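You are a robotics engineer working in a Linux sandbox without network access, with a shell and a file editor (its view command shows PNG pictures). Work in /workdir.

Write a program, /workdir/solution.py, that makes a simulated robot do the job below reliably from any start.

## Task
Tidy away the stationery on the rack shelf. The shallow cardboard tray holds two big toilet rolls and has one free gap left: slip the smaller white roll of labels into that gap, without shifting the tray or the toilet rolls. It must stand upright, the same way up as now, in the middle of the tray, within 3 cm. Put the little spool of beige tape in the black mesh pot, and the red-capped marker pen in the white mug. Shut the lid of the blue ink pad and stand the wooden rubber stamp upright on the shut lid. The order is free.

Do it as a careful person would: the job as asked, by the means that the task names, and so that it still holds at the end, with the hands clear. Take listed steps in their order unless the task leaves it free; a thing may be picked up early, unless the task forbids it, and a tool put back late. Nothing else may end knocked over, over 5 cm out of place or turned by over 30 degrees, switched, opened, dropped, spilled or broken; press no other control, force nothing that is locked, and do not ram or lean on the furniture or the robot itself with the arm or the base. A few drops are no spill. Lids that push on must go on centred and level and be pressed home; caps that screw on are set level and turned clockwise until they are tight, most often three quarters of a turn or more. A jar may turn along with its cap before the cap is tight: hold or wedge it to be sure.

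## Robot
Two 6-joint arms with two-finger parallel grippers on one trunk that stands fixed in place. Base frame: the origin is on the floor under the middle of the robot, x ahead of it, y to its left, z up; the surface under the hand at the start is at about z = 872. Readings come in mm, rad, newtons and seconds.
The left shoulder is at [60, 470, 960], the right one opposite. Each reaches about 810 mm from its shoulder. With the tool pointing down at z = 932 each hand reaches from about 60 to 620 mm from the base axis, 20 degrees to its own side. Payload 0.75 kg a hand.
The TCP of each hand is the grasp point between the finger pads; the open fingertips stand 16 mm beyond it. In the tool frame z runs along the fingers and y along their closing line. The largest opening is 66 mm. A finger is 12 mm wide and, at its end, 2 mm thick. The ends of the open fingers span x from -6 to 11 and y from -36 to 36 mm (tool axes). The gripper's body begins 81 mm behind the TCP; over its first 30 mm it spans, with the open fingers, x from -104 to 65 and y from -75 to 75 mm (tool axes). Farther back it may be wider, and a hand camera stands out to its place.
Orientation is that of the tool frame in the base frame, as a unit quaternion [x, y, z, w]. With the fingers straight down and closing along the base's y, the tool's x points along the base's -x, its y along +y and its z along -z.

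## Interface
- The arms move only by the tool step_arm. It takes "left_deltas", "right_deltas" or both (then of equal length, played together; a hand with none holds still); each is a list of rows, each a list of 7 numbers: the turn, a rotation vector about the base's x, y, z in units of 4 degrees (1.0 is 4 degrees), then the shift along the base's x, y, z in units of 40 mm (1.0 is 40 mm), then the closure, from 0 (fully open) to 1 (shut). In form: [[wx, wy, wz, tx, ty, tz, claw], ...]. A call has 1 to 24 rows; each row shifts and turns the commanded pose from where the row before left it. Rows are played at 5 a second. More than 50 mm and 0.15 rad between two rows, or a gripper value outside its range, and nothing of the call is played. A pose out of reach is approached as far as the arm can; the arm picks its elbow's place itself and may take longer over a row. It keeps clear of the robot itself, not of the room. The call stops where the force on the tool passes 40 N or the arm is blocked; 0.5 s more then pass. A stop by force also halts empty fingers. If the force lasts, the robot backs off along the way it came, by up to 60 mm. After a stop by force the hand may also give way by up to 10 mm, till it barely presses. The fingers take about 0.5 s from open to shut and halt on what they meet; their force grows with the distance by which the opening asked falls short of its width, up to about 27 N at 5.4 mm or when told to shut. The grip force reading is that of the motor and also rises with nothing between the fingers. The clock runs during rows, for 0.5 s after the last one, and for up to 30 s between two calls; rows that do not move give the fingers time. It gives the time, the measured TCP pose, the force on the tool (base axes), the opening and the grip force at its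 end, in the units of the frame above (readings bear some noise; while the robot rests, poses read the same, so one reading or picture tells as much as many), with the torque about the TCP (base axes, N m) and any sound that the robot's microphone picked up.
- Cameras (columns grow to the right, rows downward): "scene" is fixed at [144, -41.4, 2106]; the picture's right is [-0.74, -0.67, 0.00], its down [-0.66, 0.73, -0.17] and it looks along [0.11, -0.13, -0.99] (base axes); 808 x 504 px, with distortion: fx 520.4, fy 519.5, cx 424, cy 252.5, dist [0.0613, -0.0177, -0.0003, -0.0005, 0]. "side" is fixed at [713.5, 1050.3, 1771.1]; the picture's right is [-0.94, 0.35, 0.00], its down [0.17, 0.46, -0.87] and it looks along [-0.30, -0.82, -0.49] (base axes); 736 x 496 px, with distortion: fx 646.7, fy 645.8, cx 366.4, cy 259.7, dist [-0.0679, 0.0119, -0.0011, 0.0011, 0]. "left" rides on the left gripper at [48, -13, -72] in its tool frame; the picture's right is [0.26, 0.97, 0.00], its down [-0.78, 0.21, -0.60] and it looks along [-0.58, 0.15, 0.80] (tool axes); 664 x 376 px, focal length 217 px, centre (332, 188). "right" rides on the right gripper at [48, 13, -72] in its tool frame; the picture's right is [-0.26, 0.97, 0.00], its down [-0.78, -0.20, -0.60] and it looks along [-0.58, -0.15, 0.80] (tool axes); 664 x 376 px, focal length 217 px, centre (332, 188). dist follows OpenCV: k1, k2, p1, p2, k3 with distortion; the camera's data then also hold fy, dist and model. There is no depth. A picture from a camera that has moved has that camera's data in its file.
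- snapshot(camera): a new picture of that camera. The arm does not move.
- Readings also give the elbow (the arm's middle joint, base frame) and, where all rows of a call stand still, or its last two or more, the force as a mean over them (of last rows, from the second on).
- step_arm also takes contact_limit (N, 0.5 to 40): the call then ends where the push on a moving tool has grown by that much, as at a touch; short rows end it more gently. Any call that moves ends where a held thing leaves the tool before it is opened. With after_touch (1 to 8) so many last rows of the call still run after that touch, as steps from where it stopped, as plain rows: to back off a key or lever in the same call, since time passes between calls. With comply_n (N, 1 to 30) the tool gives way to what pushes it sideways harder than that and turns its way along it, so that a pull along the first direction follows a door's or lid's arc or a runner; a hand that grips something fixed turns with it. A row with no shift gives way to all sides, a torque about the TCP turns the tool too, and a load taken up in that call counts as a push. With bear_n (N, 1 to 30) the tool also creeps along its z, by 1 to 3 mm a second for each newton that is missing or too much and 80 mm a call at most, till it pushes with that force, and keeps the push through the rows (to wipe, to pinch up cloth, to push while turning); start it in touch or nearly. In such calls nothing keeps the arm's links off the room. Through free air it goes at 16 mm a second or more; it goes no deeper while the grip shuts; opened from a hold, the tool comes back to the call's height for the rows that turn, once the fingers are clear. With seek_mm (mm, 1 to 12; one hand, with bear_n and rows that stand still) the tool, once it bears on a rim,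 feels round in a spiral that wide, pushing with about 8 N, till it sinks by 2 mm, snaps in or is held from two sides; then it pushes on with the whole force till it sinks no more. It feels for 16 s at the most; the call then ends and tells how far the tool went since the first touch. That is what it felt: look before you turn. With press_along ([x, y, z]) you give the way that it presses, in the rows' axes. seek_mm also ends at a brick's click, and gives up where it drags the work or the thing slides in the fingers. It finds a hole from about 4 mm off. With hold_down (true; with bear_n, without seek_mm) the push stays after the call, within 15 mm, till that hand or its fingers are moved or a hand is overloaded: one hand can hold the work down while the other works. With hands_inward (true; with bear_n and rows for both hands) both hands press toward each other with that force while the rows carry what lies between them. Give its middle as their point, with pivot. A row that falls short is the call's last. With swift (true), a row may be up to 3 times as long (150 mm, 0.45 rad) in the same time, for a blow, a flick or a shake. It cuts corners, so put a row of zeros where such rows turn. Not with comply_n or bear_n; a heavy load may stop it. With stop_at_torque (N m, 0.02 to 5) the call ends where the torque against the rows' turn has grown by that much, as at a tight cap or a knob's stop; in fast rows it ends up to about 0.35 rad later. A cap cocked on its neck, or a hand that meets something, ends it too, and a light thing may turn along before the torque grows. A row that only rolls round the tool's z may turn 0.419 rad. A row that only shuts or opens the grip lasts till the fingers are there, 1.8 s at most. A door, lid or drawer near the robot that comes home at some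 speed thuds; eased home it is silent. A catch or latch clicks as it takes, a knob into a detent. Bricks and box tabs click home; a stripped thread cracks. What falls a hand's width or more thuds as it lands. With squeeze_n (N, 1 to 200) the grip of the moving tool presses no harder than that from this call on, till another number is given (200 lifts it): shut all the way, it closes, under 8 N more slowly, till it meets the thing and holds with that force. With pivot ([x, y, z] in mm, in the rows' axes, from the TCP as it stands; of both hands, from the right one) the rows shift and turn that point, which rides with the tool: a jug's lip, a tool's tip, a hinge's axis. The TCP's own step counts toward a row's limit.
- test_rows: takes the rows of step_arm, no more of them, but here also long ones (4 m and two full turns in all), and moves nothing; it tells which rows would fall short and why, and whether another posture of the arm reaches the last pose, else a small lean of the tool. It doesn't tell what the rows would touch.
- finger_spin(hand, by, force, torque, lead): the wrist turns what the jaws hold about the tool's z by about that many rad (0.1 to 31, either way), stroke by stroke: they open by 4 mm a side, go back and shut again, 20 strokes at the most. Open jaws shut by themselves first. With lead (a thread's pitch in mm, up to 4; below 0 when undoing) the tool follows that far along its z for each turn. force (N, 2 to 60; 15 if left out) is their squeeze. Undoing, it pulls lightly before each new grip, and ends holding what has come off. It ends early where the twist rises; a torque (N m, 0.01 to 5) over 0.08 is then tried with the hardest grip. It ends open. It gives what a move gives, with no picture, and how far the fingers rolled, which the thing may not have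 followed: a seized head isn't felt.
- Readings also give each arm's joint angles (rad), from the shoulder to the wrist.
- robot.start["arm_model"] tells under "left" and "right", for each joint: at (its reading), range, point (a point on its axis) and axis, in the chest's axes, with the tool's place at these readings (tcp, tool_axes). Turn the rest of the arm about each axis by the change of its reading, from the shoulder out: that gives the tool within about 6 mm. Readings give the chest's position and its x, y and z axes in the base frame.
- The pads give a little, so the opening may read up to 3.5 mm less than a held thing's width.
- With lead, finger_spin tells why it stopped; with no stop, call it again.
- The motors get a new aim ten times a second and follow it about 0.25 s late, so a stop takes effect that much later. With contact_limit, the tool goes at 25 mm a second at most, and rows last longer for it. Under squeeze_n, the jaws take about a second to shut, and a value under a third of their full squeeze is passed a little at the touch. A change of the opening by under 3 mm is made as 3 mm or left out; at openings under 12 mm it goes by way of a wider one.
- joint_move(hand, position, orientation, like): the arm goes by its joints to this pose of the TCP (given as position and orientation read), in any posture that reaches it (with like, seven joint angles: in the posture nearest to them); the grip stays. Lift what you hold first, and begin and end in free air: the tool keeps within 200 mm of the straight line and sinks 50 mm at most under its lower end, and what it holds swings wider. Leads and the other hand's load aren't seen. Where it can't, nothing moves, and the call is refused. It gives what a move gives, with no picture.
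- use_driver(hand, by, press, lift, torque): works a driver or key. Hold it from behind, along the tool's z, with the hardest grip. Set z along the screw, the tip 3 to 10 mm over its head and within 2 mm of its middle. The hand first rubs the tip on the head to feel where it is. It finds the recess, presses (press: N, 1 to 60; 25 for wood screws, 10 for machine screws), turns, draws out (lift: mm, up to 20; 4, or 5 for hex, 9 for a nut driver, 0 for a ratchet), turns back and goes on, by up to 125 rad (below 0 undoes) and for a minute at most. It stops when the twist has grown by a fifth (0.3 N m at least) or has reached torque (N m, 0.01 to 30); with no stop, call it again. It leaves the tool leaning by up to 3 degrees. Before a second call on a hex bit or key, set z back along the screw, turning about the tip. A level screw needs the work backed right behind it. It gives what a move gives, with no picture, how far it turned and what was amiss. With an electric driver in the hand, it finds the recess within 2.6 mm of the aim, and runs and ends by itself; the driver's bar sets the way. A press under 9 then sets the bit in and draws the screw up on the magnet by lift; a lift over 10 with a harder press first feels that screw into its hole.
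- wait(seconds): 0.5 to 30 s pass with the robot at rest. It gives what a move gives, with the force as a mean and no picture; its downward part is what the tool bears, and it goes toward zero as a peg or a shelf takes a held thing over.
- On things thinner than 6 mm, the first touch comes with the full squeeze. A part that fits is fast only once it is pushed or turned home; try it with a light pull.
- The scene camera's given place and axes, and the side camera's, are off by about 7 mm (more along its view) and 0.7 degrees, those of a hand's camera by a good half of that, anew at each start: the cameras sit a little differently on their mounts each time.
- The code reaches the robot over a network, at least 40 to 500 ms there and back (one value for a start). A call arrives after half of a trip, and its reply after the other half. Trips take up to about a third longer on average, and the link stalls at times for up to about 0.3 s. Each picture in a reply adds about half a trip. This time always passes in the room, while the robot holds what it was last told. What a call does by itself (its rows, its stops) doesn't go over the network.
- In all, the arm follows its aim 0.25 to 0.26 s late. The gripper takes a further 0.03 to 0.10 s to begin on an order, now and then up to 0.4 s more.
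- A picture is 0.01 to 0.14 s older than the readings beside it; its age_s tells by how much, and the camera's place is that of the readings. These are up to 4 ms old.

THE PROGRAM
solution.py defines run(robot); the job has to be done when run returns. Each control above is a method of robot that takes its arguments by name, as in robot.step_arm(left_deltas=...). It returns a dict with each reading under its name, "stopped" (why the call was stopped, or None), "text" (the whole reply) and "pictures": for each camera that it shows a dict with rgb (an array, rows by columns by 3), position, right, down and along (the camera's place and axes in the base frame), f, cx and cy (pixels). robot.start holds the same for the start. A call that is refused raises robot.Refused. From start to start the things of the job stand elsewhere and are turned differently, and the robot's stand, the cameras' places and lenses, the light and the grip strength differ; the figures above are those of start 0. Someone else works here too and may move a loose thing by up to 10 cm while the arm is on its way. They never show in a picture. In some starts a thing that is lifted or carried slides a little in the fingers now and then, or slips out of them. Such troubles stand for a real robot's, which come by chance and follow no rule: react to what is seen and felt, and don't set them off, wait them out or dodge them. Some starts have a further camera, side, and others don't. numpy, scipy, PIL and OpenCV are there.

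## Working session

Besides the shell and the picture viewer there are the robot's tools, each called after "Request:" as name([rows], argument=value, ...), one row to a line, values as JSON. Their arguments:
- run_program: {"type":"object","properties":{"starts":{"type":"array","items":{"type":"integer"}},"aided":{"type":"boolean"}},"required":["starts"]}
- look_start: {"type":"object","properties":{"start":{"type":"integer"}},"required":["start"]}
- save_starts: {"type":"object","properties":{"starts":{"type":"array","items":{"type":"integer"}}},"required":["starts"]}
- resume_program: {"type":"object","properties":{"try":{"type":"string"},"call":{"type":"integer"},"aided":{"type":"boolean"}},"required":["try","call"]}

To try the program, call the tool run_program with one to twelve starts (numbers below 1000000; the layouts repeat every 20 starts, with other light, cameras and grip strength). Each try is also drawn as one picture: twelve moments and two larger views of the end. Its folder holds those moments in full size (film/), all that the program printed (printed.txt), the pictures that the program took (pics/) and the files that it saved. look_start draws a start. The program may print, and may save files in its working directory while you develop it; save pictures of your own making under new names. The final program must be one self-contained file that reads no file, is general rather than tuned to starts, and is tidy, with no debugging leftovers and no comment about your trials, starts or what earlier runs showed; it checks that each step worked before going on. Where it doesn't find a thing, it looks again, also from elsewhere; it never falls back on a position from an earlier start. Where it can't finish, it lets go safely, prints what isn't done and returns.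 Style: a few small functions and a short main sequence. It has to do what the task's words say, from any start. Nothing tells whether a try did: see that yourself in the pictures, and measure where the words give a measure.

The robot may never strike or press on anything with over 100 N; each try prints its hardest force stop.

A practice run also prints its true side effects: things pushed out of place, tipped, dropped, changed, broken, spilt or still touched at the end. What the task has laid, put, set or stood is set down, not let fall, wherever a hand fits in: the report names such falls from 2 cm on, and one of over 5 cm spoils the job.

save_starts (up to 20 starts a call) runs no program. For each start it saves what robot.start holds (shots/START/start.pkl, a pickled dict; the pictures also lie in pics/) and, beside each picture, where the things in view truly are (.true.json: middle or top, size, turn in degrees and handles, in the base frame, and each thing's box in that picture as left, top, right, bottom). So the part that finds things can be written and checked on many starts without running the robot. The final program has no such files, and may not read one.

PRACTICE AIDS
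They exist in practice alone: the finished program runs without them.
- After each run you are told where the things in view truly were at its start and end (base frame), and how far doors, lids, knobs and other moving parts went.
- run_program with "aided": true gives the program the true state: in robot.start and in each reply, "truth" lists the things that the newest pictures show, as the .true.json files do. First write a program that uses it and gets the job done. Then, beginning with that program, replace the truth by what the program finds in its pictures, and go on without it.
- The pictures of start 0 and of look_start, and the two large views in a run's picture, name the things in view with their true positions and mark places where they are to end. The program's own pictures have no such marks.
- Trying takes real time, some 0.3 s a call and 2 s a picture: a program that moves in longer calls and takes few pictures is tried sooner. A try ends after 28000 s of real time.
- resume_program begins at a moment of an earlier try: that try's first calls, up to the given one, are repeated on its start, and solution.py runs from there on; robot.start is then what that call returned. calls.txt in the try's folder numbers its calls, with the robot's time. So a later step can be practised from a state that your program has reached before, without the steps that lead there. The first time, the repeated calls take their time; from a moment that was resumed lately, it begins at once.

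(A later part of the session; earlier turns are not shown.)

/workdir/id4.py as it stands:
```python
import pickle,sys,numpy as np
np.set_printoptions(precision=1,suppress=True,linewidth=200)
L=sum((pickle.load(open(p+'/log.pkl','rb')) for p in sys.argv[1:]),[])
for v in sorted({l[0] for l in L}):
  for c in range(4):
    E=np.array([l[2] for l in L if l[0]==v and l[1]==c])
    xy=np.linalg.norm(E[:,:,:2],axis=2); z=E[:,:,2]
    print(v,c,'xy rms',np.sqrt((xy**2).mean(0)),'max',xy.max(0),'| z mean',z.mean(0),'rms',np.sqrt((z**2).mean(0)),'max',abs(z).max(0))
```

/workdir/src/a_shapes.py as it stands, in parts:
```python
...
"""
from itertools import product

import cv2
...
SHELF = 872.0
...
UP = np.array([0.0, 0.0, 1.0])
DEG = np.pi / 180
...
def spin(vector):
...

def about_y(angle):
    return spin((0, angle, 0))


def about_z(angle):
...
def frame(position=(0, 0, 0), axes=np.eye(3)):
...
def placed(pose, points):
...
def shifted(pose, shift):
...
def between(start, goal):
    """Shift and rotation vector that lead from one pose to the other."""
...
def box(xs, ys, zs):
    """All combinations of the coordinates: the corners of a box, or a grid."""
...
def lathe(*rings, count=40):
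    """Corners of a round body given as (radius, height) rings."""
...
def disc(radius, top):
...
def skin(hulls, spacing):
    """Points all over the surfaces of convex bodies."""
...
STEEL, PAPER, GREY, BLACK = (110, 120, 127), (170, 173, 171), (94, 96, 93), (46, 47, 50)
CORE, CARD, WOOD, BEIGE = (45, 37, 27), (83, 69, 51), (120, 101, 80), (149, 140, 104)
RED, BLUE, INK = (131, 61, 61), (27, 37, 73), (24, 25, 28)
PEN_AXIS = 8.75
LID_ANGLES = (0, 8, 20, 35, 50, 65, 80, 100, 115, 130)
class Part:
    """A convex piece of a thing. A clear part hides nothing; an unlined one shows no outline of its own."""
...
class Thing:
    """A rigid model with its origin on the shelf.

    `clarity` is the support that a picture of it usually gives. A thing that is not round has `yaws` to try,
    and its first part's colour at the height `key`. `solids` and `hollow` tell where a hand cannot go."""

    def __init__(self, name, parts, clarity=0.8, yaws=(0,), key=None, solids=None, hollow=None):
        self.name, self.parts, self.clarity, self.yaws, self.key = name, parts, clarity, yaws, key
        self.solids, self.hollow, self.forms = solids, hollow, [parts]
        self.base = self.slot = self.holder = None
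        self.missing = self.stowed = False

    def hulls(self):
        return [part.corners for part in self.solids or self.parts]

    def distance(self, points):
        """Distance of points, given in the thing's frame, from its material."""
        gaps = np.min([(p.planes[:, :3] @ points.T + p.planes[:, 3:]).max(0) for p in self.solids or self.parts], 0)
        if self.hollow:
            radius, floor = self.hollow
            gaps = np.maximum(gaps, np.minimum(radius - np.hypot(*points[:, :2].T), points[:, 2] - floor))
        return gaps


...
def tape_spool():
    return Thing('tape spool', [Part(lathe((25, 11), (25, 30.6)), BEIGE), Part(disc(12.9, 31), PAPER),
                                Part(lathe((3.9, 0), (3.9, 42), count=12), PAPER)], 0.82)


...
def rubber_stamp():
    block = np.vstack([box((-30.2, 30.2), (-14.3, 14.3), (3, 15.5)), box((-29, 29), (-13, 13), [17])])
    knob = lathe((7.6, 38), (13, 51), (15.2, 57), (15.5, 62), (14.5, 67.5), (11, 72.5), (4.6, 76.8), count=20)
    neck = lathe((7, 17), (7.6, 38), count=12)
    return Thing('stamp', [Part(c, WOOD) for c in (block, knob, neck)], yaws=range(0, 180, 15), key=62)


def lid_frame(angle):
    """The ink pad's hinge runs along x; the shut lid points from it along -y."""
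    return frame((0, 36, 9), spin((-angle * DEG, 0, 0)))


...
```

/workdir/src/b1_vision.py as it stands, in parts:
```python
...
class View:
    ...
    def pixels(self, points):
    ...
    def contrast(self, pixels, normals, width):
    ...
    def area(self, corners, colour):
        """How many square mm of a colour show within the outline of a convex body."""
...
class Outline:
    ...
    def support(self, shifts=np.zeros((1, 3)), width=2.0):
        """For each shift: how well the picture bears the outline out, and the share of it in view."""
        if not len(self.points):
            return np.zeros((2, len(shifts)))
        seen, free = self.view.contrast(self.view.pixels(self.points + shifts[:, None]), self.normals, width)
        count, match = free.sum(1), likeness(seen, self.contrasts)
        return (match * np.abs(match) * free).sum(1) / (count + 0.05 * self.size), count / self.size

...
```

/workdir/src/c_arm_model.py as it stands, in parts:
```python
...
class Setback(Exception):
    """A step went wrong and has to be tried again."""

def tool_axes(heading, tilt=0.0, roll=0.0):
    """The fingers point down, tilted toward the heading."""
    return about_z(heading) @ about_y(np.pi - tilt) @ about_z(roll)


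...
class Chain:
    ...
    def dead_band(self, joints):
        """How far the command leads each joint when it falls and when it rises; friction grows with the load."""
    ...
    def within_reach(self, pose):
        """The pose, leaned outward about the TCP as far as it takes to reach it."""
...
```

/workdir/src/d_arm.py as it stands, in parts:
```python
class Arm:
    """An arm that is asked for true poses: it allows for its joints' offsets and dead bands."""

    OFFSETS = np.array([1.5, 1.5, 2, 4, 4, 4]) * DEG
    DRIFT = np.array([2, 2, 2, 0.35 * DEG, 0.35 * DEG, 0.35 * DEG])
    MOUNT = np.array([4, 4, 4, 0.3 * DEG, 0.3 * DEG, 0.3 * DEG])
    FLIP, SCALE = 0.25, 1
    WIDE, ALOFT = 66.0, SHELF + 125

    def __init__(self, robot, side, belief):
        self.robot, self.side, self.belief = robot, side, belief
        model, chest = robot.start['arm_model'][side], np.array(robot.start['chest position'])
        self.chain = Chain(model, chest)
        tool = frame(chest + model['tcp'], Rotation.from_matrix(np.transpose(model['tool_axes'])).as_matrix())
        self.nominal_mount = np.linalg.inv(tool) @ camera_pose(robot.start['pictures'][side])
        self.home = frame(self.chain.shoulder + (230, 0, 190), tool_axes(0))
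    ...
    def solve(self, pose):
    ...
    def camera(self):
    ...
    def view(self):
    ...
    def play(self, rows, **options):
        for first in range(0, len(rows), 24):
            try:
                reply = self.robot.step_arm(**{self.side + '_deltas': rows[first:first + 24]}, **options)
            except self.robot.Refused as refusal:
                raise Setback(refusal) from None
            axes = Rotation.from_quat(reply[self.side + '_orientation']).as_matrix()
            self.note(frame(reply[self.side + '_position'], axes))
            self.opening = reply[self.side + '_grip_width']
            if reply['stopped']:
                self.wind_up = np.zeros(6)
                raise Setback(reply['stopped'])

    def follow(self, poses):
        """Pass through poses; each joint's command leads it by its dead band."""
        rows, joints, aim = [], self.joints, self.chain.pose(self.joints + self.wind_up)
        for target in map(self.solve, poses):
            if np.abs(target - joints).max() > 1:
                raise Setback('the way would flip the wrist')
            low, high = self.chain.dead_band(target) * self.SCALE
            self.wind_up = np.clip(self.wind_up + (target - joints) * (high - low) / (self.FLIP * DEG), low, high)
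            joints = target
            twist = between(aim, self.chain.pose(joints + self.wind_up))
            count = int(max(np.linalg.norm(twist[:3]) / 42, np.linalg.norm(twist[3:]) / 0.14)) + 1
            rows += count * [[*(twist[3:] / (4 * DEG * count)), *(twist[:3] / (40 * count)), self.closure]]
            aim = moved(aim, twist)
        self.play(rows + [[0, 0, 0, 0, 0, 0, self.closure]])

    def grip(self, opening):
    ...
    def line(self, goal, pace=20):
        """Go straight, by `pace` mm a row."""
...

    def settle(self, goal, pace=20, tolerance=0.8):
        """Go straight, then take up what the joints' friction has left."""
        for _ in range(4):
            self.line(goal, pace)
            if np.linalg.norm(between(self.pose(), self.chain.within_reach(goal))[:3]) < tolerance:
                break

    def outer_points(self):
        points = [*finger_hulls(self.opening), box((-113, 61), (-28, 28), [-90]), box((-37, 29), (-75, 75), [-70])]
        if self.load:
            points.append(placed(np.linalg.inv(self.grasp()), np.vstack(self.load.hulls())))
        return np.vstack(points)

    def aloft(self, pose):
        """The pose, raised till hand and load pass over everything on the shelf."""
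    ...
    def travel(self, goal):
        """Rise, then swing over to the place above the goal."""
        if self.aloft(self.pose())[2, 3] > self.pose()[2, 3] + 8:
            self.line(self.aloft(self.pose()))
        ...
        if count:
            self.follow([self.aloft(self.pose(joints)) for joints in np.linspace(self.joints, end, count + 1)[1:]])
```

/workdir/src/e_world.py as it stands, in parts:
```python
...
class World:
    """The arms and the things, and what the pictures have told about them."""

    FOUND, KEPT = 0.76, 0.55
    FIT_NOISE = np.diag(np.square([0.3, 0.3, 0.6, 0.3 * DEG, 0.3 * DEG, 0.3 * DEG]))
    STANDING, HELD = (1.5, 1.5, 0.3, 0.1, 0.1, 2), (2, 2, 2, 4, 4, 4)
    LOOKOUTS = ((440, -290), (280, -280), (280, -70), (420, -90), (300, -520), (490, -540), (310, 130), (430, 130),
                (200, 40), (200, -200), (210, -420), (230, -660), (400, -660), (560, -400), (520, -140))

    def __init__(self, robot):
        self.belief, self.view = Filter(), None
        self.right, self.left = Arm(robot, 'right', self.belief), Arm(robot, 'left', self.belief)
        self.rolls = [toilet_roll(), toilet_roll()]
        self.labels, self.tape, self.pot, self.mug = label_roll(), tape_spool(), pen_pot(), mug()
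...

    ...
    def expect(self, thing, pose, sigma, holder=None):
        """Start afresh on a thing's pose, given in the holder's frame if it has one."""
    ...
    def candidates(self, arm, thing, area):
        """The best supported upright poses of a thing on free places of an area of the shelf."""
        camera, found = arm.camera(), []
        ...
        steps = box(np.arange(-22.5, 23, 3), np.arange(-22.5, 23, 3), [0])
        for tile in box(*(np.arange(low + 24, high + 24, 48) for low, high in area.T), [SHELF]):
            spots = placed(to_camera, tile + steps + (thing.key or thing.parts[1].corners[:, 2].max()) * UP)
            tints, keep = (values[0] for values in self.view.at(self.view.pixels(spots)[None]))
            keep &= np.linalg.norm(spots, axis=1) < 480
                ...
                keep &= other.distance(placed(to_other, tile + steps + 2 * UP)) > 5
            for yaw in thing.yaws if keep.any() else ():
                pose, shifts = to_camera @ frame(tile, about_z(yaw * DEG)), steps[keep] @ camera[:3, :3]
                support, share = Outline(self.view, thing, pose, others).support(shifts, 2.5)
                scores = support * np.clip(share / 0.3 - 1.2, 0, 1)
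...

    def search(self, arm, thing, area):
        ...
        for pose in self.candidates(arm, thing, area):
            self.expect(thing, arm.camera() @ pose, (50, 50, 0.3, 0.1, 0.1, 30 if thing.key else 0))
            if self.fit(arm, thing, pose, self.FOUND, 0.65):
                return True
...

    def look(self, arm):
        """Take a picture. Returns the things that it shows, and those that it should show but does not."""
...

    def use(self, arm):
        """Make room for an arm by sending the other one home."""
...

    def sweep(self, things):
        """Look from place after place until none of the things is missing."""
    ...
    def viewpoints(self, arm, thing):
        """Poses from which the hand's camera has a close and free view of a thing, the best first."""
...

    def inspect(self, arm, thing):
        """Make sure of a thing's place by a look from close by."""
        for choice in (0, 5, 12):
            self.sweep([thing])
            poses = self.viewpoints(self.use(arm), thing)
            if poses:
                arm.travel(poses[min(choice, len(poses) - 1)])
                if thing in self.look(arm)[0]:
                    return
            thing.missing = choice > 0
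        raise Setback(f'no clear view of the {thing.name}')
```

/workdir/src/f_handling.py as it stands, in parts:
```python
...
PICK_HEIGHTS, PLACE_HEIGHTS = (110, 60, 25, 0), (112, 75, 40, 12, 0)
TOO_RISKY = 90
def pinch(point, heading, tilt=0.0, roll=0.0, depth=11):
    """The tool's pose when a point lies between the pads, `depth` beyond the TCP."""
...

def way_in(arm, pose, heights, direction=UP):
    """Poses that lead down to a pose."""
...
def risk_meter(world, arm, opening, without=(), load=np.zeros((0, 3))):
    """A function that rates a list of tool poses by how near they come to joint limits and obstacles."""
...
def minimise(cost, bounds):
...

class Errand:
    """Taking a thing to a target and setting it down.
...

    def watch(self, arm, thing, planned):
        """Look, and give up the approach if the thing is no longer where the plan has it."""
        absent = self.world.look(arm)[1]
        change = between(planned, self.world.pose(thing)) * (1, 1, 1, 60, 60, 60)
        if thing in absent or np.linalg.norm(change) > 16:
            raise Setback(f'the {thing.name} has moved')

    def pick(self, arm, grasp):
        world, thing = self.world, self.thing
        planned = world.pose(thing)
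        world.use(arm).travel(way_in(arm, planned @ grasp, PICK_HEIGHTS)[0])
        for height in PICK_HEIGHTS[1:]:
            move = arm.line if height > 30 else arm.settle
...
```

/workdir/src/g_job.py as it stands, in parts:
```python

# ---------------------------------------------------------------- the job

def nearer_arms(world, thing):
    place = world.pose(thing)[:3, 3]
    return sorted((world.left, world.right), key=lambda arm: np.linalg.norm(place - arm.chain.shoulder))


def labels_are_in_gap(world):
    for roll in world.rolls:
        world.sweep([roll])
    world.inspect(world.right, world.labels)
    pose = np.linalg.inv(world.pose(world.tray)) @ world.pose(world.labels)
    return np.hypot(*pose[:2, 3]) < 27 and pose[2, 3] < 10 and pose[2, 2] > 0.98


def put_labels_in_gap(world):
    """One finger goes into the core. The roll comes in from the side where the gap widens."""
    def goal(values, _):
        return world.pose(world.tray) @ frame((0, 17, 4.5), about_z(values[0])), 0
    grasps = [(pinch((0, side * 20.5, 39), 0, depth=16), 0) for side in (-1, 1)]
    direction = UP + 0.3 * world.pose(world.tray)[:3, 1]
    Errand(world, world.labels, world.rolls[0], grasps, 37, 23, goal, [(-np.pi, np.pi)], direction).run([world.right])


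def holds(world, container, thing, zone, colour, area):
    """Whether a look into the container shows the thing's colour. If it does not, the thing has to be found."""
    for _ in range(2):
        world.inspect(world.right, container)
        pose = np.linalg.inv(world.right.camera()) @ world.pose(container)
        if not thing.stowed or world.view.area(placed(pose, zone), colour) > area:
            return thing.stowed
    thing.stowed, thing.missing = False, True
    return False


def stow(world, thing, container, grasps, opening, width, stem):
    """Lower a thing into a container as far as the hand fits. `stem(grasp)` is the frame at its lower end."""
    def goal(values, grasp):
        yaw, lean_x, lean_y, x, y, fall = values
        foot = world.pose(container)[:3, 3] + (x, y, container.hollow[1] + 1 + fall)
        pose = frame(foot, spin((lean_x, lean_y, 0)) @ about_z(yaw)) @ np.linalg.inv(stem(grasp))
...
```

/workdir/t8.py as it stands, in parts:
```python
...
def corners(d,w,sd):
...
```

```bash
cd /workdir && python id4.py runs/008_start9 runs/008_start3
```

```text
0 0 xy rms [1.1 0.9 0.6 0.7 0.8] max [2.2 2.  0.9 1.  1.3] | z mean [ 0.  -0.2 -0.3 -0.4 -0.1] rms [0.5 0.3 0.7 0.7 0.8] max [1.  0.6 1.5 1.3 1.7]
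0 1 xy rms [1.1 0.6 0.7 0.7 0.7] max [2.5 0.9 1.1 1.5 1.3] | z mean [ 1.3  0.3 -0.3 -0.7 -0.1] rms [1.5 0.8 0.6 0.9 0.3] max [2.1 2.3 1.  1.7 0.6]
0 2 xy rms [1.5 0.8 0.8 0.6 0.9] max [3.  1.3 1.5 1.  1.4] | z mean [ 0.7  0.1  0.5 -0.8 -0.3] rms [1.  1.3 1.4 1.  0.8] max [1.6 2.6 4.4 1.9 1.6]
0 3 xy rms [1.4 1.3 1.  1.  0.9] max [2.3 2.2 2.1 1.3 1.7] | z mean [ 1.6 -1.8 -1.  -0.1 -0.2] rms [2.9 3.8 2.  2.  1.9] max [5.7 7.6 3.4 3.5 3.5]
1 0 xy rms [1.1 0.8 0.8 0.6 0.7] max [1.8 1.2 1.2 1.6 1.5] | z mean [ 1.5 -0.2 -0.1 -0.6 -0.3] rms [1.5 0.4 0.6 0.7 0.6] max [2.1 0.7 0.9 1.3 1.3]
1 1 xy rms [1.2 0.8 0.7 0.6 0.9] max [2.2 1.3 1.4 0.9 1.5] | z mean [ 1.5  0.  -0.2 -0.9 -0.5] rms [1.6 0.4 0.6 1.1 0.8] max [2.2 0.7 1.5 1.7 1.4]
1 2 xy rms [1.6 0.9 0.8 1.1 1.3] max [2.2 1.8 1.2 2.1 2.3] | z mean [ 0.6  0.5 -0.  -0.6 -0.8] rms [1.  1.1 1.  0.8 1.5] max [2.  2.4 2.3 2.1 3.5]
1 3 xy rms [2.  1.6 1.3 1.2 1.2] max [3.6 2.7 2.4 2.  2.4] | z mean [ 4.6 -1.1 -0.4 -1.1 -0. ] rms [5.4 3.3 1.7 1.8 2.3] max [9.9 7.2 3.7 3.8 4.9]
2 0 xy rms [1.2 0.6 0.7 0.6 0.9] max [1.7 1.  1.2 0.9 1.4] | z mean [ 2.1 -0.2 -0.2 -1.3 -0.6] rms [2.2 0.7 0.8 1.4 1. ] max [3.9 1.7 1.7 1.9 1.4]
2 1 xy rms [1.4 0.7 0.7 0.9 1.2] max [2.7 1.2 1.1 1.4 2.1] | z mean [ 1.2  0.4 -0.5 -1.3 -0.7] rms [1.4 0.9 0.9 1.4 1.1] max [2.6 1.6 1.8 2.1 1.5]
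2 2 xy rms [1.3 0.8 1.1 0.9 0.9] max [2.9 1.9 1.8 1.3 1.4] | z mean [ 0.8  0.8  0.9 -2.3 -1.5] rms [1.2 1.7 2.2 2.7 2.1] max [2.4 4.1 4.  4.7 3.5]
2 3 xy rms [1.6 1.3 1.2 1.1 1.2] max [2.9 1.9 2.8 2.1 2.2] | z mean [ 3.3  0.8 -2.1 -0.6  0.3] rms [4.3 2.3 3.4 3.9 2.5] max [8.4 3.9 7.4 7.9 4.3]
3 0 xy rms [1.2 0.9 0.7 0.5 0.4] max [1.7 1.4 1.2 0.9 0.6] | z mean [ 2.9  0.1  0.  -0.8 -0.9] rms [3.3 0.8 0.3 0.9 1. ] max [4.6 1.7 0.7 1.6 1.6]
3 1 xy rms [1.5 1.  0.7 0.6 0.9] max [2.4 1.8 1.2 1.1 1.6] | z mean [ 4.2  0.2  0.4 -0.9 -1.3] rms [4.9 0.8 0.9 1.2 1.6] max [6.3 1.5 2.8 2.2 2.6]
3 2 xy rms [2.1 0.9 0.8 1.1 0.9] max [3.7 1.4 1.1 1.7 1.5] | z mean [ 3.1  0.9  0.1 -0.8 -0.4] rms [5.7 1.9 1.  1.4 1.8] max [9.5 4.6 2.2 2.2 4.2]
3 3 xy rms [2.7 1.2 0.8 1.  0.9] max [4.1 1.9 1.2 2.  1.7] | z mean [12.4 -0.3 -1.  -1.2  0.2] rms [12.7  5.   2.6  3.2  4.4] max [17.1 11.7  5.6  5.8 11.4]
```

```bash
cd /workdir && python - <<'EOF'
import cv2,numpy as np
ims=[cv2.imread(f'runs/006_start9/ov_{n:03d}.jpg') for n in (136,139,142,151,161,171)]
cv2.imwrite('my/m.png',np.vstack([np.hstack(ims[i:i+2]) for i in (0,2,4)]))
EOF
```

```text
(no output)
```

View /workdir/my/m.png

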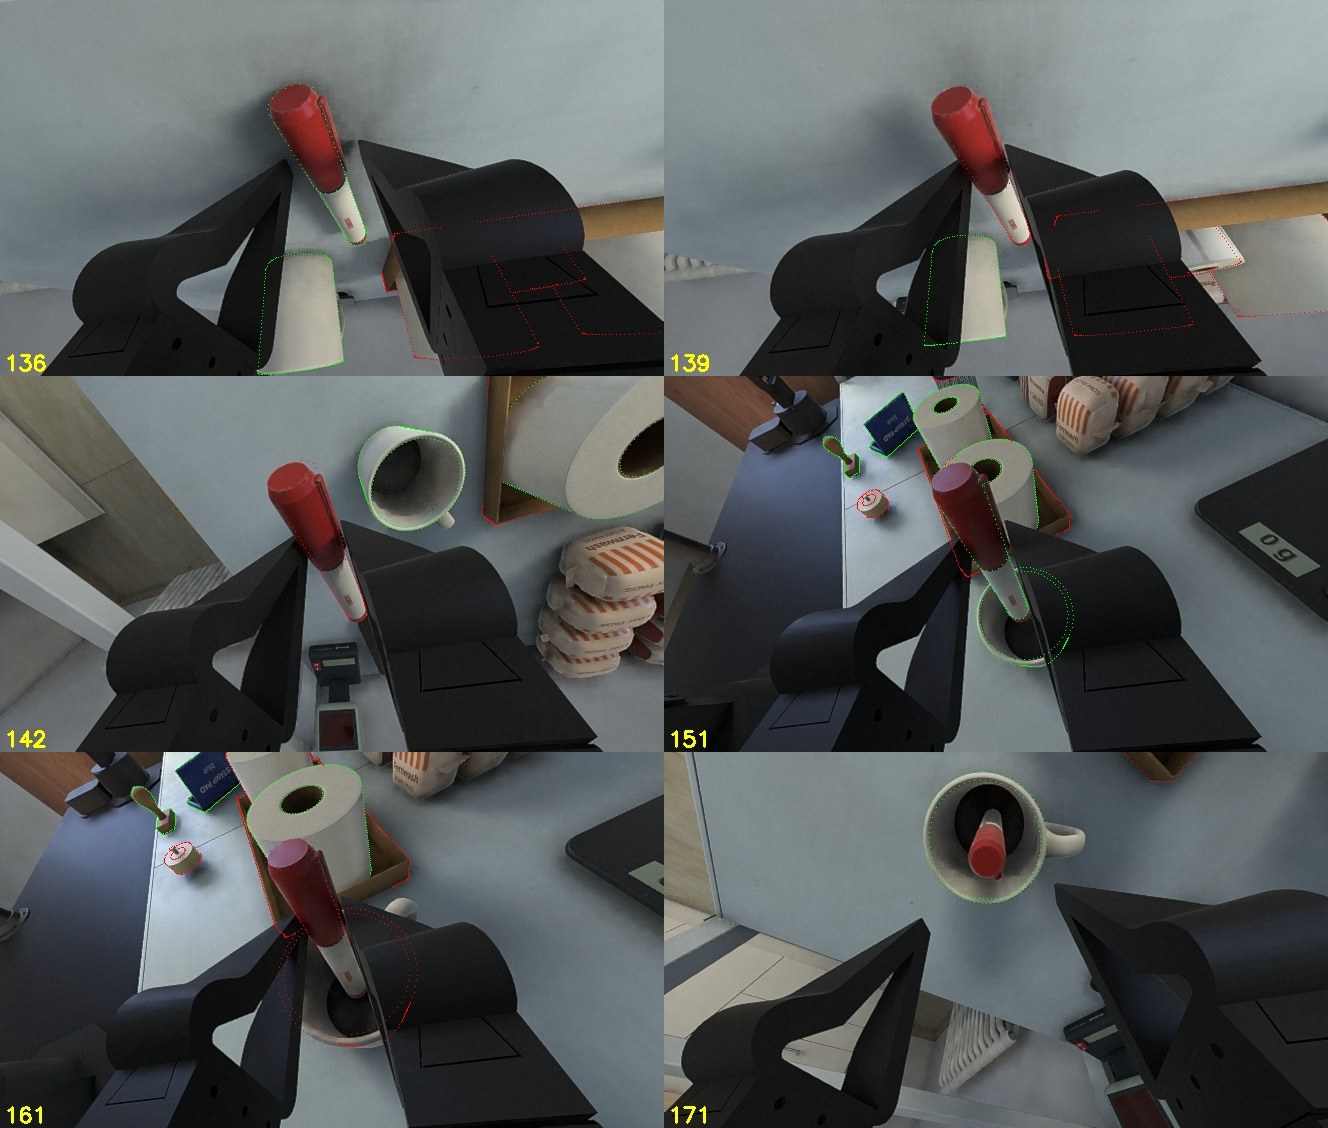

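```bash
cd /workdir && python - <<'EOF'
import cv2,numpy as np,pickle
st,L=pickle.load(open('runs/006_start9/log.pkl','rb'))
ims=[L[n-1][2]['pictures'][L[n-1][1]]['rgb'][:,:,::-1] for n in (173,212,206,86,113,39)]
cv2.imwrite('my/m.png',np.vstack([np.hstack(ims[i:i+2]) for i in (0,2,4)]))
EOF
```

```text
(no output)
```

View /workdir/my/m.png

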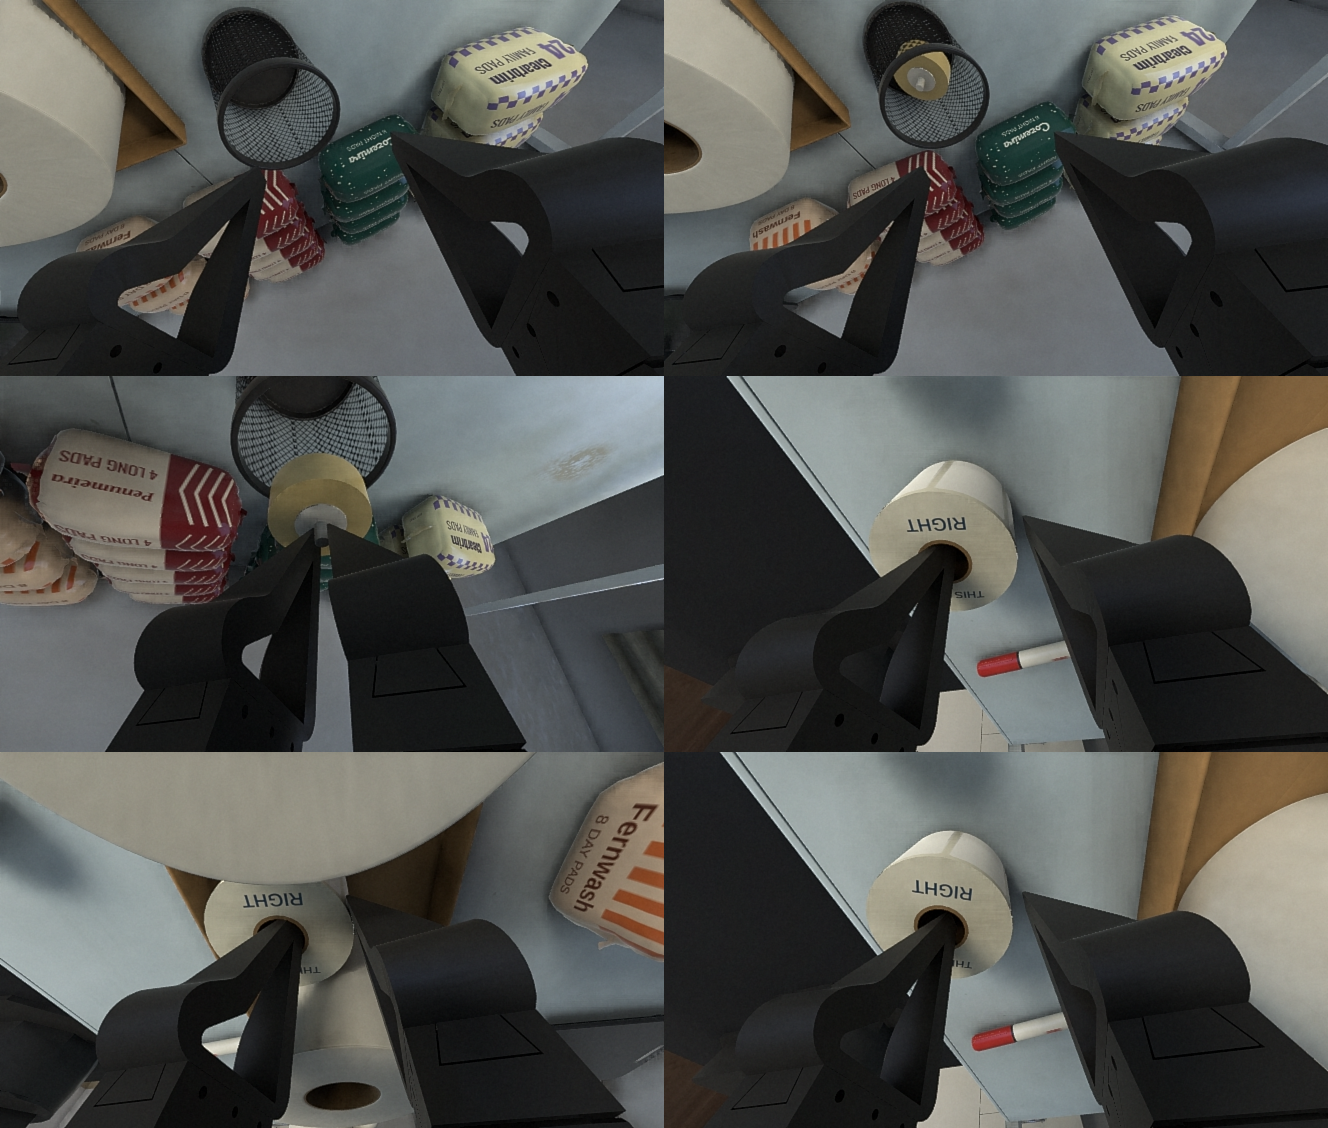

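```bash
cd /workdir && python - <<'EOF'
def sub(p,*pairs):
    s=open(p).read()
    for a,b in pairs:
        assert s.count(a)==1,(p,a,s.count(a))
        s=s.replace(a,b)
    open(p,'w').write(s)
sub('src/a_shapes.py',
("from itertools import product\n","from dataclasses import dataclass\nfrom itertools import product\n"),
('''def about_y(angle):''','''def about_x(angle):
    return spin((angle, 0, 0))


def about_y(angle):'''),
('''    `clarity` is the support that a picture of it usually gives. A thing that is not round has `yaws` to try,
    and its first part's colour at the height `key`. `solids` and `hollow` tell where a hand cannot go."""

    def __init__(self, name, parts, clarity=0.8, yaws=(0,), key=None, solids=None, hollow=None):
        self.name, self.parts, self.clarity, self.yaws, self.key = name, parts, clarity, yaws, key
        self.solids, self.hollow, self.forms = solids, hollow, [parts]
''','''    `clarity` is the support that a picture of it usually gives. A thing that is not round has `yaws` to try,
    and its first part's colour at the height `key`. `toppled` lists how it may lie once it has been disturbed.
    `solids` and `hollow` tell where a hand cannot go."""

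    def __init__(self, name, parts, clarity=0.8, yaws=(0,), key=None, toppled=(), solids=None, hollow=None):
        self.name, self.parts, self.clarity, self.key = name, parts, clarity, key
        self.rests = [(np.eye(4), yaws)] + [(pose, range(0, 360, 15)) for pose in toppled]
        self.solids, self.hollow, self.forms = solids, hollow, [parts]
'''),
('''    return Thing('tape spool', [Part(lathe((25, 11), (25, 30.6)), BEIGE), Part(disc(12.9, 31), PAPER),
                                Part(lathe((3.9, 0), (3.9, 42), count=12), PAPER)], 0.82)
''','''    pin = Part(lathe((3.9, 0), (3.9, 42), count=12), PAPER)
    parts = [Part(lathe((25, 11), (25, 30.6)), BEIGE), Part(disc(12.9, 31), PAPER), pin]
    return Thing('tape spool', parts, 0.82, toppled=[frame((0, 14, 1.8), about_x(27.5 * DEG))])
'''),
('''    return Thing('stamp', [Part(c, WOOD) for c in (block, knob, neck)], yaws=range(0, 180, 15), key=62)
''','''    return Thing('stamp', [Part(c, WOOD) for c in (block, knob, neck)], yaws=range(0, 180, 15), key=62,
                 toppled=[frame((0, 62, 14.3), about_x(89 * DEG))])
'''),
("spin((-angle * DEG, 0, 0)))","about_x(-angle * DEG))"),
)
sub('src/b1_vision.py',
('''        seen, free = self.view.contrast(self.view.pixels(self.points + shifts[:, None]), self.normals, width)
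''','''        width = np.hypot(width, 0.8 * self.view.focal / self.points[:, 2:])
        seen, free = self.view.contrast(self.view.pixels(self.points + shifts[:, None]), self.normals, width)
'''))
sub('src/c_arm_model.py',
('''def tool_axes(''','''def succeeds(action, *arguments):
    try:
        action(*arguments)
    except Setback as setback:
        print('setback:', setback)
        return False
    return True


def tool_axes('''))
sub('src/d_arm.py',
("    FLIP, SCALE = 0.25, 1\n",""),
('''            if reply['stopped']:
                self.wind_up = np.zeros(6)
                raise Setback(reply['stopped'])
''','''            if reply['stopped']:
                self.wind_up = np.zeros(6)
            if self.load and self.closure == 1 and self.opening < 2.5:
                lost, self.load = self.load, None
                lost.base, lost.holder, lost.missing = self.pose() @ lost.base, None, True
                raise Setback(f'the {lost.name} has slipped out of the fingers')
            if reply['stopped']:
                raise Setback(reply['stopped'])
'''),
('''        rows, joints, aim = [], self.joints, self.chain.pose(self.joints + self.wind_up)
        for target in map(self.solve, poses):
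            if np.abs(target - joints).max() > 1:
                raise Setback('the way would flip the wrist')
            low, high = self.chain.dead_band(target) * self.SCALE
            self.wind_up = np.clip(self.wind_up + (target - joints) * (high - low) / (self.FLIP * DEG), low, high)
            joints = target
            twist = between(aim, self.chain.pose(joints + self.wind_up))
''','''        rows, aim = [], self.chain.pose(self.joints + self.wind_up)
        targets = np.array([self.solve(pose) for pose in poses])
        changes = np.diff([self.joints, *targets], axis=0)
        if np.abs(changes).max() > 1:
            raise Setback('the way would flip the wrist')
        for joints, change in zip(targets, changes):
            low, high = self.chain.dead_band(joints)
            self.wind_up = np.clip(self.wind_up + change * (high - low) / (0.08 * DEG), low, high)
            twist = between(aim, self.chain.pose(joints + self.wind_up))
'''),
('''    def settle(self, goal, pace=20, tolerance=0.8):
        """Go straight, then take up what the joints' friction has left."""
        for _ in range(4):
''','''    def settle(self, goal, pace=20, tolerance=1.3):
        """Go straight, then take up what the joints' friction has left."""
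        for _ in range(3):
'''),
)
sub('src/e_world.py',
('''        """The best supported upright poses of a thing on free places of an area of the shelf."""''',
 '''        """The best supported poses of a thing on free places of an area of the shelf."""'''),
('''        for tile in box(*(np.arange(low + 24, high + 24, 48) for low, high in area.T), [SHELF]):
            spots = placed(to_camera, tile + steps + (thing.key or thing.parts[1].corners[:, 2].max()) * UP)
''','''        tiles = box(*(np.arange(low + 24, high + 24, 48) for low, high in area.T), [SHELF])
        for tile, (rest, yaws) in product(tiles, thing.rests[:1 if thing.base is None else None]):
            spots = placed(to_camera, tile + steps + placed(rest, (thing.key or thing.parts[0].centre[2]) * UP))
'''),
('''            for yaw in thing.yaws if keep.any() else ():
                pose, shifts = to_camera @ frame(tile, about_z(yaw * DEG)), steps[keep] @ camera[:3, :3]
''','''            for yaw in yaws if keep.any() else ():
                pose, shifts = to_camera @ frame(tile, about_z(yaw * DEG)) @ rest, steps[keep] @ camera[:3, :3]
'''),
('''            self.expect(thing, arm.camera() @ pose, (50, 50, 0.3, 0.1, 0.1, 30 if thing.key else 0))
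''','''            guess = arm.camera() @ pose
            upright = (50, 50, 0.3, 0.1, 0.1, 30 if thing.key else 0)
            self.expect(thing, guess, upright if guess[2, 2] > 0.99 else (50, 50, 1, 2, 2, 30))
'''),
("    STANDING, HELD = (1.5, 1.5, 0.3, 0.1, 0.1, 2), (2, 2, 2, 4, 4, 4)\n","    HELD = (2, 2, 2, 4, 4, 4)\n"),
('''    def use(self, arm):''','''    def watch(self, arm, thing, planned):
        """Look, and give up an approach if the thing is no longer where the plan has it."""
        absent = self.look(arm)[1]
        change = between(planned, self.pose(thing)) * (1, 1, 1, 60, 60, 60)
        if thing in absent or np.linalg.norm(change) > 16:
            raise Setback(f'the {thing.name} has moved')

    def arms_by_distance(self, thing):
        place = self.pose(thing)[:3, 3]
        return sorted((self.left, self.right), key=lambda arm: np.linalg.norm(place - arm.chain.shoulder))

    def use(self, arm):'''),
('''    def inspect(self, arm, thing):
        """Make sure of a thing's place by a look from close by."""
        for choice in (0, 5, 12):
            self.sweep([thing])
            poses = self.viewpoints(self.use(arm), thing)
            if poses:
                arm.travel(poses[min(choice, len(poses) - 1)])
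                if thing in self.look(arm)[0]:
                    return
''','''    def inspect(self, thing):
        """Make sure of a thing's place by a look from close by; returns the arm that looked."""
        for choice in (0, 5, 12, 0):
            self.sweep([thing])
            arm = self.use(self.choose_arm(thing))
            poses = self.viewpoints(arm, thing)
            if poses:
                arm.travel(poses[min(choice, len(poses) - 1)])
                if thing in self.look(arm)[0]:
                    return arm
'''),
)
EOF
sed -n '/def arms_by_distance/,$p' src/e_world.py
```

```text
    def arms_by_distance(self, thing):
        place = self.pose(thing)[:3, 3]
        return sorted((self.left, self.right), key=lambda arm: np.linalg.norm(place - arm.chain.shoulder))

    def use(self, arm):
        """Make room for an arm by sending the other one home."""
        other = self.left if arm is self.right else self.right
        if np.linalg.norm(between(other.pose(), other.home)[:3]) > 60:
            other.travel(other.home)
        return arm

    def sweep(self, things):
        """Look from place after place until none of the things is missing."""
        places = np.array(self.LOOKOUTS)
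        if things[0].base is not None:
            places = places[np.argsort(np.linalg.norm(places + (20, 0) - self.pose(things[0])[:2, 3], axis=1))]
        for x, y in places:
            if not any(thing.missing for thing in things):
                return
            arm = self.use(self.left if y > 0 else self.right)
            arm.travel(frame((x, y, SHELF + 245), tool_axes(-0.25 if y > 0 else 0.25)))
            self.look(arm)
        if any(thing.missing for thing in things):
            raise Setback('not found: ' + ', '.join(thing.name for thing in things if thing.missing))

    def viewpoints(self, arm, thing):
        """Poses from which the hand's camera has a close and free view of a thing, the best first."""
        place, rated = self.pose(thing)[:3, 3], []
        self.view.cover([placed(np.linalg.inv(arm.lens()), hull) for hull in finger_hulls(arm.opening)])
        x, y, _ = place - arm.chain.shoulder
        held = arm.load and np.linalg.inv(arm.lens()) @ np.linalg.inv(arm.grasp())
        for turn, shift in product((0, -0.7, 0.7), box((-60, -20, 20, 60), (-70, 0, 70), (170, 205))):
            axes = tool_axes(np.arctan2(y, x) + turn)
            pose = arm.aloft(frame(place + axes @ shift * (1, 1, -1), axes))
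            camera, joints = pose @ arm.lens(), arm.solve(pose)
            others = self.scene([thing, arm.load], camera) + ([(arm.load, held)] if arm.load else [])
            relative = np.linalg.inv(camera) @ self.pose(thing)
            share = Outline(self.view, thing, relative, others).support()[1][0]
            slant = np.hypot(*(camera[:2, 3] - place[:2]))
            if abs(pose[1, 3] + 115) < 585 and (joints == joints.clip(*Chain.RANGE)).all():
                rated.append((share - slant / 700 - 0.02 * np.abs(joints - arm.joints).sum(), pose))
        return [pose for _, pose in sorted(rated, key=lambda item: -item[0])]

    def inspect(self, thing):
        """Make sure of a thing's place by a look from close by; returns the arm that looked."""
        for choice in (0, 5, 12, 0):
            self.sweep([thing])
            arm = self.use(self.choose_arm(thing))
            poses = self.viewpoints(arm, thing)
            if poses:
                arm.travel(poses[min(choice, len(poses) - 1)])
                if thing in self.look(arm)[0]:
                    return arm
            thing.missing = choice > 0
        raise Setback(f'no clear view of the {thing.name}')
```

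```bash
cd /workdir && cat > ed.py <<'EOF'
def sub(p,*pairs):
    s=open(p).read()
    for a,b in pairs:
        assert s.count(a)==1,(p,a,s.count(a))
        s=s.replace(a,b)
    open(p,'w').write(s)
EOF
python - <<'EOF'
from ed import sub
sub('src/e_world.py',
('''    def arms_by_distance(self, thing):
        place = self.pose(thing)[:3, 3]
        return sorted((self.left, self.right), key=lambda arm: np.linalg.norm(place - arm.chain.shoulder))

    def use(self, arm):
        """Make room for an arm by sending the other one home."""
        other = self.left if arm is self.right else self.right
        if np.linalg.norm(between(other.pose(), other.home)[:3]) > 60:
            other.travel(other.home)
        return arm
''','''    def distance(self, arm, thing):
        return np.linalg.norm(self.pose(thing)[:3, 3] - arm.chain.shoulder)

    def use(self, arm):
        """Make room for an arm by sending the other one home."""
        if arm is not self.working:
            self.working.travel(self.working.home)
        self.working = arm
        return arm
'''),
('''            arm = self.use(self.choose_arm(thing))
''','''            arm = self.use(min(self.arms, key=lambda arm: (not arm.load, self.distance(arm, thing)
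                                                           - 100 * (arm is self.working))))
'''),
('''        self.right, self.left = Arm(robot, 'right', self.belief), Arm(robot, 'left', self.belief)
''','''        self.arms = self.right, self.left = Arm(robot, 'right', self.belief), Arm(robot, 'left', self.belief)
        self.working = self.right
'''),
('''        """Look from place after place until none of the things is missing."""
''','''        """Look from place after place until none of the things is missing."""
'''),
)
s=open('src/f_handling.py').read()
s=s[:s.index('class Errand:')]+'''@dataclass
class Errand:
    """Taking a thing to a target and setting it down.

    `grasps` holds pairs of a family of tool poses, in the thing's frame, and its cost. The fingers open to `opening`
    round a `width`. `goal(values, grasp)` gives the thing's last pose and its cost, for values within `bounds`;
    the thing comes in against `direction`."""

    world: World
    thing: Thing
    target: Thing
    grasps: list
    opening: float
    width: float
    goal: callable
    bounds: list
    direction: tuple = (0, 0, 1)

    def placing_cost(self, arm, grasp):
        load = placed(np.linalg.inv(grasp), skin(self.thing.hulls(), 7))
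        risk = risk_meter(self.world, arm, min(self.opening, self.width + 12), [self.thing], load)

        def cost(values):
            pose, extra = self.goal(values, grasp)
            return extra + risk(way_in(arm, pose @ grasp, PLACE_HEIGHTS, np.array(self.direction)))
        return cost

    def choose(self):
        """The arm and the grasp that are best for both ends of the errand."""
        world, picks, best = self.world, [], (2 * TOO_RISKY, None)
        for arm in world.arms:
            if max(world.distance(arm, self.thing), world.distance(arm, self.target)) < 800:
                risk = risk_meter(world, arm, self.opening, [self.thing])
                for family, extra in self.grasps:
                    costs = [risk(way_in(arm, world.pose(self.thing) @ grasp, PICK_HEIGHTS)) for grasp in family]
                    picks.append((min(costs) + extra, arm, family[np.argmin(costs)]))
        for cost, arm, grasp in sorted(picks, key=lambda pick: pick[0]):
            if cost < min(best[0] - 8, TOO_RISKY):
                total = cost + minimise(self.placing_cost(arm, grasp), self.bounds)[0]
                best = min(best, (total, arm, grasp), key=lambda plan: plan[0])
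        if best[1] is None:
            raise Setback(f'no safe way to take the {self.thing.name}')
        return best[1:]

    def pick(self, arm, grasp):
        world, thing = self.world, self.thing
        planned = world.pose(thing)
        world.use(arm).travel(way_in(arm, planned @ grasp, PICK_HEIGHTS)[0])
        for height in PICK_HEIGHTS[1:-1]:
            arm.line(shifted(world.pose(thing) @ grasp, height * UP))
            world.watch(arm, thing, planned)
            if arm.opening > self.opening + 3:
                arm.grip(self.opening)
        arm.land(world.pose(thing) @ grasp)
        world.watch(arm, thing, planned)
        arm.grip(0)
        if abs(arm.opening - self.width) > 4:
            arm.grip(self.opening)
            raise Setback(f'the fingers missed the {thing.name}')
        origin = world.pose(thing)
        world.expect(thing, np.linalg.inv(arm.pose()) @ origin, world.HELD, arm)
        arm.load = thing
        arm.line(shifted(arm.pose(), 15 * UP), 5)
        world.look(arm)
        return origin

    def place(self, arm):
        world, direction = self.world, np.array(self.direction)
        world.inspect(self.target)
        planned = world.pose(self.target)
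        cost, values = minimise(self.placing_cost(arm, arm.grasp()), self.bounds)
        if cost > 1.5 * TOO_RISKY:
            raise Setback(f'no safe way to set the {self.thing.name} down')

        def tool(height):
            return shifted(self.goal(values, arm.grasp())[0] @ arm.grasp(), height * direction)
        world.use(arm).travel(tool(PLACE_HEIGHTS[0]))
        for height in PLACE_HEIGHTS[:-1]:
            arm.settle(tool(height), 12, 2)
            world.watch(arm, self.target, planned)
            if self.placing_cost(arm, arm.grasp())(values) > cost + 40:
                raise Setback(f'the {self.thing.name} has slid in the fingers')
        arm.settle(tool(0), 4)

    def put_back(self, arm, origin):
        self.world.use(arm).travel(origin @ arm.grasp())
        arm.land(origin @ arm.grasp())

    def release(self, arm):
        self.world.expect(self.thing, self.world.pose(self.thing), (3, 3, 1.5, 3, 3, 5 if self.thing.key else 0))
        arm.load = None
        arm.grip(min(self.opening, self.width + 14))
        arm.line(shifted(arm.pose(), 35 * UP), 9)
        arm.withdraw()

    def run(self):
        self.world.inspect(self.thing)
        arm, grasp = self.choose()
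        origin = self.pick(arm, grasp)
        for _ in range(4):
            if arm.load and succeeds(self.place, arm):
                return self.release(arm)
        if arm.load:
            succeeds(self.put_back, arm, origin)
        if arm.load:
            self.release(arm)
        raise Setback(f'the {self.thing.name} has to be taken again')
'''
s=s.replace('''def way_in(''','''def all_round(pose):
    return [frame(axes=about_z(turn * DEG)) @ pose for turn in range(0, 360, 10)]


def way_in(''')
open('src/f_handling.py','w').write(s)
sub('src/d_arm.py',
('''    def outer_points(self):''','''    def land(self, goal):
        """Come down to a pose; the last millimetres are the most exact when they are gone separately."""
        self.settle(shifted(goal, 15 * UP), 20, 2)
        self.line(shifted(goal, 6 * UP), 6)
        self.settle(goal, 4)

    def outer_points(self):'''),
('''            self.follow([self.aloft(self.pose(joints)) for joints in np.linspace(self.joints, end, count + 1)[1:]])
''','''            self.follow([self.aloft(self.pose(joints)) for joints in np.linspace(self.joints, end, count + 1)[1:]])

    def withdraw(self):
        """Rise clear of everything and open the fingers wide."""
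        self.travel(self.pose())
        if self.closure and not self.load:
            self.grip(self.WIDE)
'''))
open('src/g_job.py','w').write('''

# ---------------------------------------------------------------- the job

def labels_are_in_gap(world):
    world.sweep(world.rolls)
    world.inspect(world.labels)
    pose = np.linalg.inv(world.pose(world.tray)) @ world.pose(world.labels)
    return np.hypot(*pose[:2, 3]) < 27 and pose[2, 3] < 10 and pose[2, 2] > 0.98


def put_labels_in_gap(world):
    """One finger goes into the core. The roll comes in from the side where the gap widens."""
    def goal(values, _):
        return world.pose(world.tray) @ frame((0, 18, 4.5), about_z(values[0])), 0
    grasps = [(all_round(pinch((0.7, side * 22, 40.5), 0, depth=16)), 0) for side in (-1, 1)]
    direction = UP + 0.3 * world.pose(world.tray)[:3, 1]
    Errand(world, world.labels, world.rolls[0], grasps, 38, 24, goal, [(-np.pi, np.pi)], direction).run()


def holds(world, container, thing, zone, colour, area):
    """Whether a thing is not to be seen on the shelf, while its colour shows in the container."""
    for _ in range(2):
        if not thing.missing:
            return False
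        thing.stowed = False
        arm = world.inspect(container)
        pose = np.linalg.inv(arm.camera()) @ world.pose(container)
        if thing.missing and world.view.area(placed(pose, zone), colour) > area:
            thing.stowed = True
            return True
    return False


def stow(world, thing, container, grasps, opening, width, stem):
    """Lower a thing into a container as far as the hand fits. `stem(grasp)` is the frame at its lower end."""
    def goal(values, grasp):
        yaw, lean_x, lean_y, x, y, fall = values
        foot = world.pose(container)[:3, 3] + (x, y, container.hollow[1] + 1 + fall)
        pose = frame(foot, spin((lean_x, lean_y, 0)) @ about_z(yaw)) @ np.linalg.inv(stem(grasp))
        return pose, fall + 3 * max(fall - 32, 0) + 12 * np.hypot(lean_x, lean_y)
    bounds = [(-np.pi, np.pi), (-0.4, 0.4), (-0.4, 0.4), (-18, 18), (-18, 18), (2, 42)]
    Errand(world, thing, container, grasps, opening, width, goal, bounds).run()
    thing.missing = True


def tape_is_in_pot(world):
    return holds(world, world.pot, world.tape, lathe((30, 10), (30, 35)), BEIGE, 300)


def put_tape_in_pot(world):
    """The spool is held by its upper pin, so that the fingers follow it into the pot."""
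    grasps = [(all_round(pinch((0, 0, 32.5 + 5 * np.cos(tilt) + 5 * np.sin(tilt)), 0, tilt)), 10 * tilt)
              for tilt in np.array([10, 20, 30]) * DEG]
    stow(world, world.tape, world.pot, grasps, 26, 6.5, lambda _: np.eye(4))


def pen_is_in_mug(world):
    return holds(world, world.mug, world.pen, lathe((35, 95), (65, 125), (35, 140)), RED, 40)


def put_pen_in_mug(world):
    """The pen is taken aslant near one end, so that the other end can hang down."""
    def stem(grasp):
        x, turn = (110.6, -90) if grasp[0, 3] < 44 else (-23, 90)
        return frame((x, 0, PEN_AXIS), about_y(turn * DEG))
    grasps = [([pinch((x, 0, 1.8 + 4.9 * np.sin(tilt)), heading, tilt, roll, depth=16)], 0)
              for x, heading in ((14, 0), (76, np.pi)) for roll in (0, np.pi) for tilt in np.array([20, 30, 42]) * DEG]
    stow(world, world.pen, world.mug, grasps, 36, 17, stem)


def lid_angle(world):
    return LID_ANGLES[world.pad.forms.index(world.pad.parts)]


def lid_is_shut(world):
    world.inspect(world.pad)
    return lid_angle(world) == 0


def shut_lid(world):
    """The shut fingertips come down behind the lid and lead it round its hinge."""
    def arc(values):
        angles = np.linspace(lid_angle(world) + 24, -1, 21)
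        tips = [placed(world.pose(world.pad) @ lid_frame(angle), (0, -54, 6)) for angle in angles]
        return [pinch(tip + 5 * np.sin(values[1]) * UP, *values, depth=16) for tip in tips]

    def cost(values):
        poses = arc(values)
        return 20 * values[1] + past_pad(way_in(arm, poses[0], PICK_HEIGHTS)) + past_others(poses[::4])
    arm, planned = min(world.arms, key=lambda arm: world.distance(arm, world.pad)), world.pose(world.pad)
    past_pad, past_others = risk_meter(world, arm, 0), risk_meter(world, arm, 0, [world.pad])
    risk, values = minimise(cost, [(-np.pi, np.pi), (0, 0.7), (-np.pi, np.pi)])
    if risk > TOO_RISKY:
        raise Setback('no safe way to the lid')
    world.use(arm).travel(shifted(arc(values)[0], PICK_HEIGHTS[0] * UP))
    arm.line(shifted(arc(values)[0], 50 * UP))
    world.watch(arm, world.pad, planned)
    arm.grip(0)
    arm.settle(arc(values)[0], 12, 2)
    arm.follow([arm.chain.within_reach(pose) for pose in arc(values)])
    arm.line(arc(values)[-1])
    world.pad.parts = world.pad.forms[0]
    arm.withdraw()


def stamp_is_on_lid(world):
    if not lid_is_shut(world):
        raise Setback('the lid is not shut')
    world.inspect(world.stamp)
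    pose = np.linalg.inv(world.pose(world.pad)) @ world.pose(world.stamp)
    return np.hypot(*pose[:2, 3]) < 20 and pose[2, 3] > 8 and pose[2, 2] > 0.98


def stand_stamp_on_lid(world):
    def goal(values, _):
        return world.pose(world.pad) @ frame((0, 0, 15.5), about_z(values[0])), 4 * abs(np.sin(values[0]))
    grasps = [(all_round(pinch((0, 0, 60), 0, tilt, depth=3)), 20 * tilt) for tilt in np.array([0, 12, 24, 36, 48]) * DEG]
    Errand(world, world.stamp, world.pad, grasps, 56, 29, goal, [(-np.pi, np.pi)]).run()


STEPS = (('the label roll is not in the gap', labels_are_in_gap, put_labels_in_gap),
         ('the tape is not in the pot', tape_is_in_pot, put_tape_in_pot),
         ('the lid is not shut', lid_is_shut, shut_lid),
         ('the stamp is not on the lid', stamp_is_on_lid, stand_stamp_on_lid),
         ('the pen is not in the mug', pen_is_in_mug, put_pen_in_mug))


def achieve(world, is_done, do, tries=4):
    """Do a step until a look shows that it is done."""
    for left in range(tries, -1, -1):
        try:
            if is_done(world):
                return True
            if left:
                do(world)
        except Setback as setback:
            print('setback:', setback)
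            succeeds(world.working.withdraw)
    return False


def run(robot):
    world = World(robot)
    succeeds(world.sweep, world.things)
    for _ in ('do', 'make sure'):
        undone = [complaint for complaint, is_done, do in STEPS if not achieve(world, is_done, do)]
    succeeds(world.working.travel, world.working.home)
    print('not done: ' + '; '.join(undone) if undone else 'all done')
''')
EOF
grep -n "stowed" src/*.py
```

```text
src/a_shapes.py:144:        self.missing = self.stowed = False
src/e_world.py:39:        known = [thing for thing in self.things if not thing.missing and not thing.stowed]
src/e_world.py:119:            if thing.stowed or thing.holder not in (None, arm):
src/g_job.py:26:        thing.stowed = False
src/g_job.py:30:            thing.stowed = True
```

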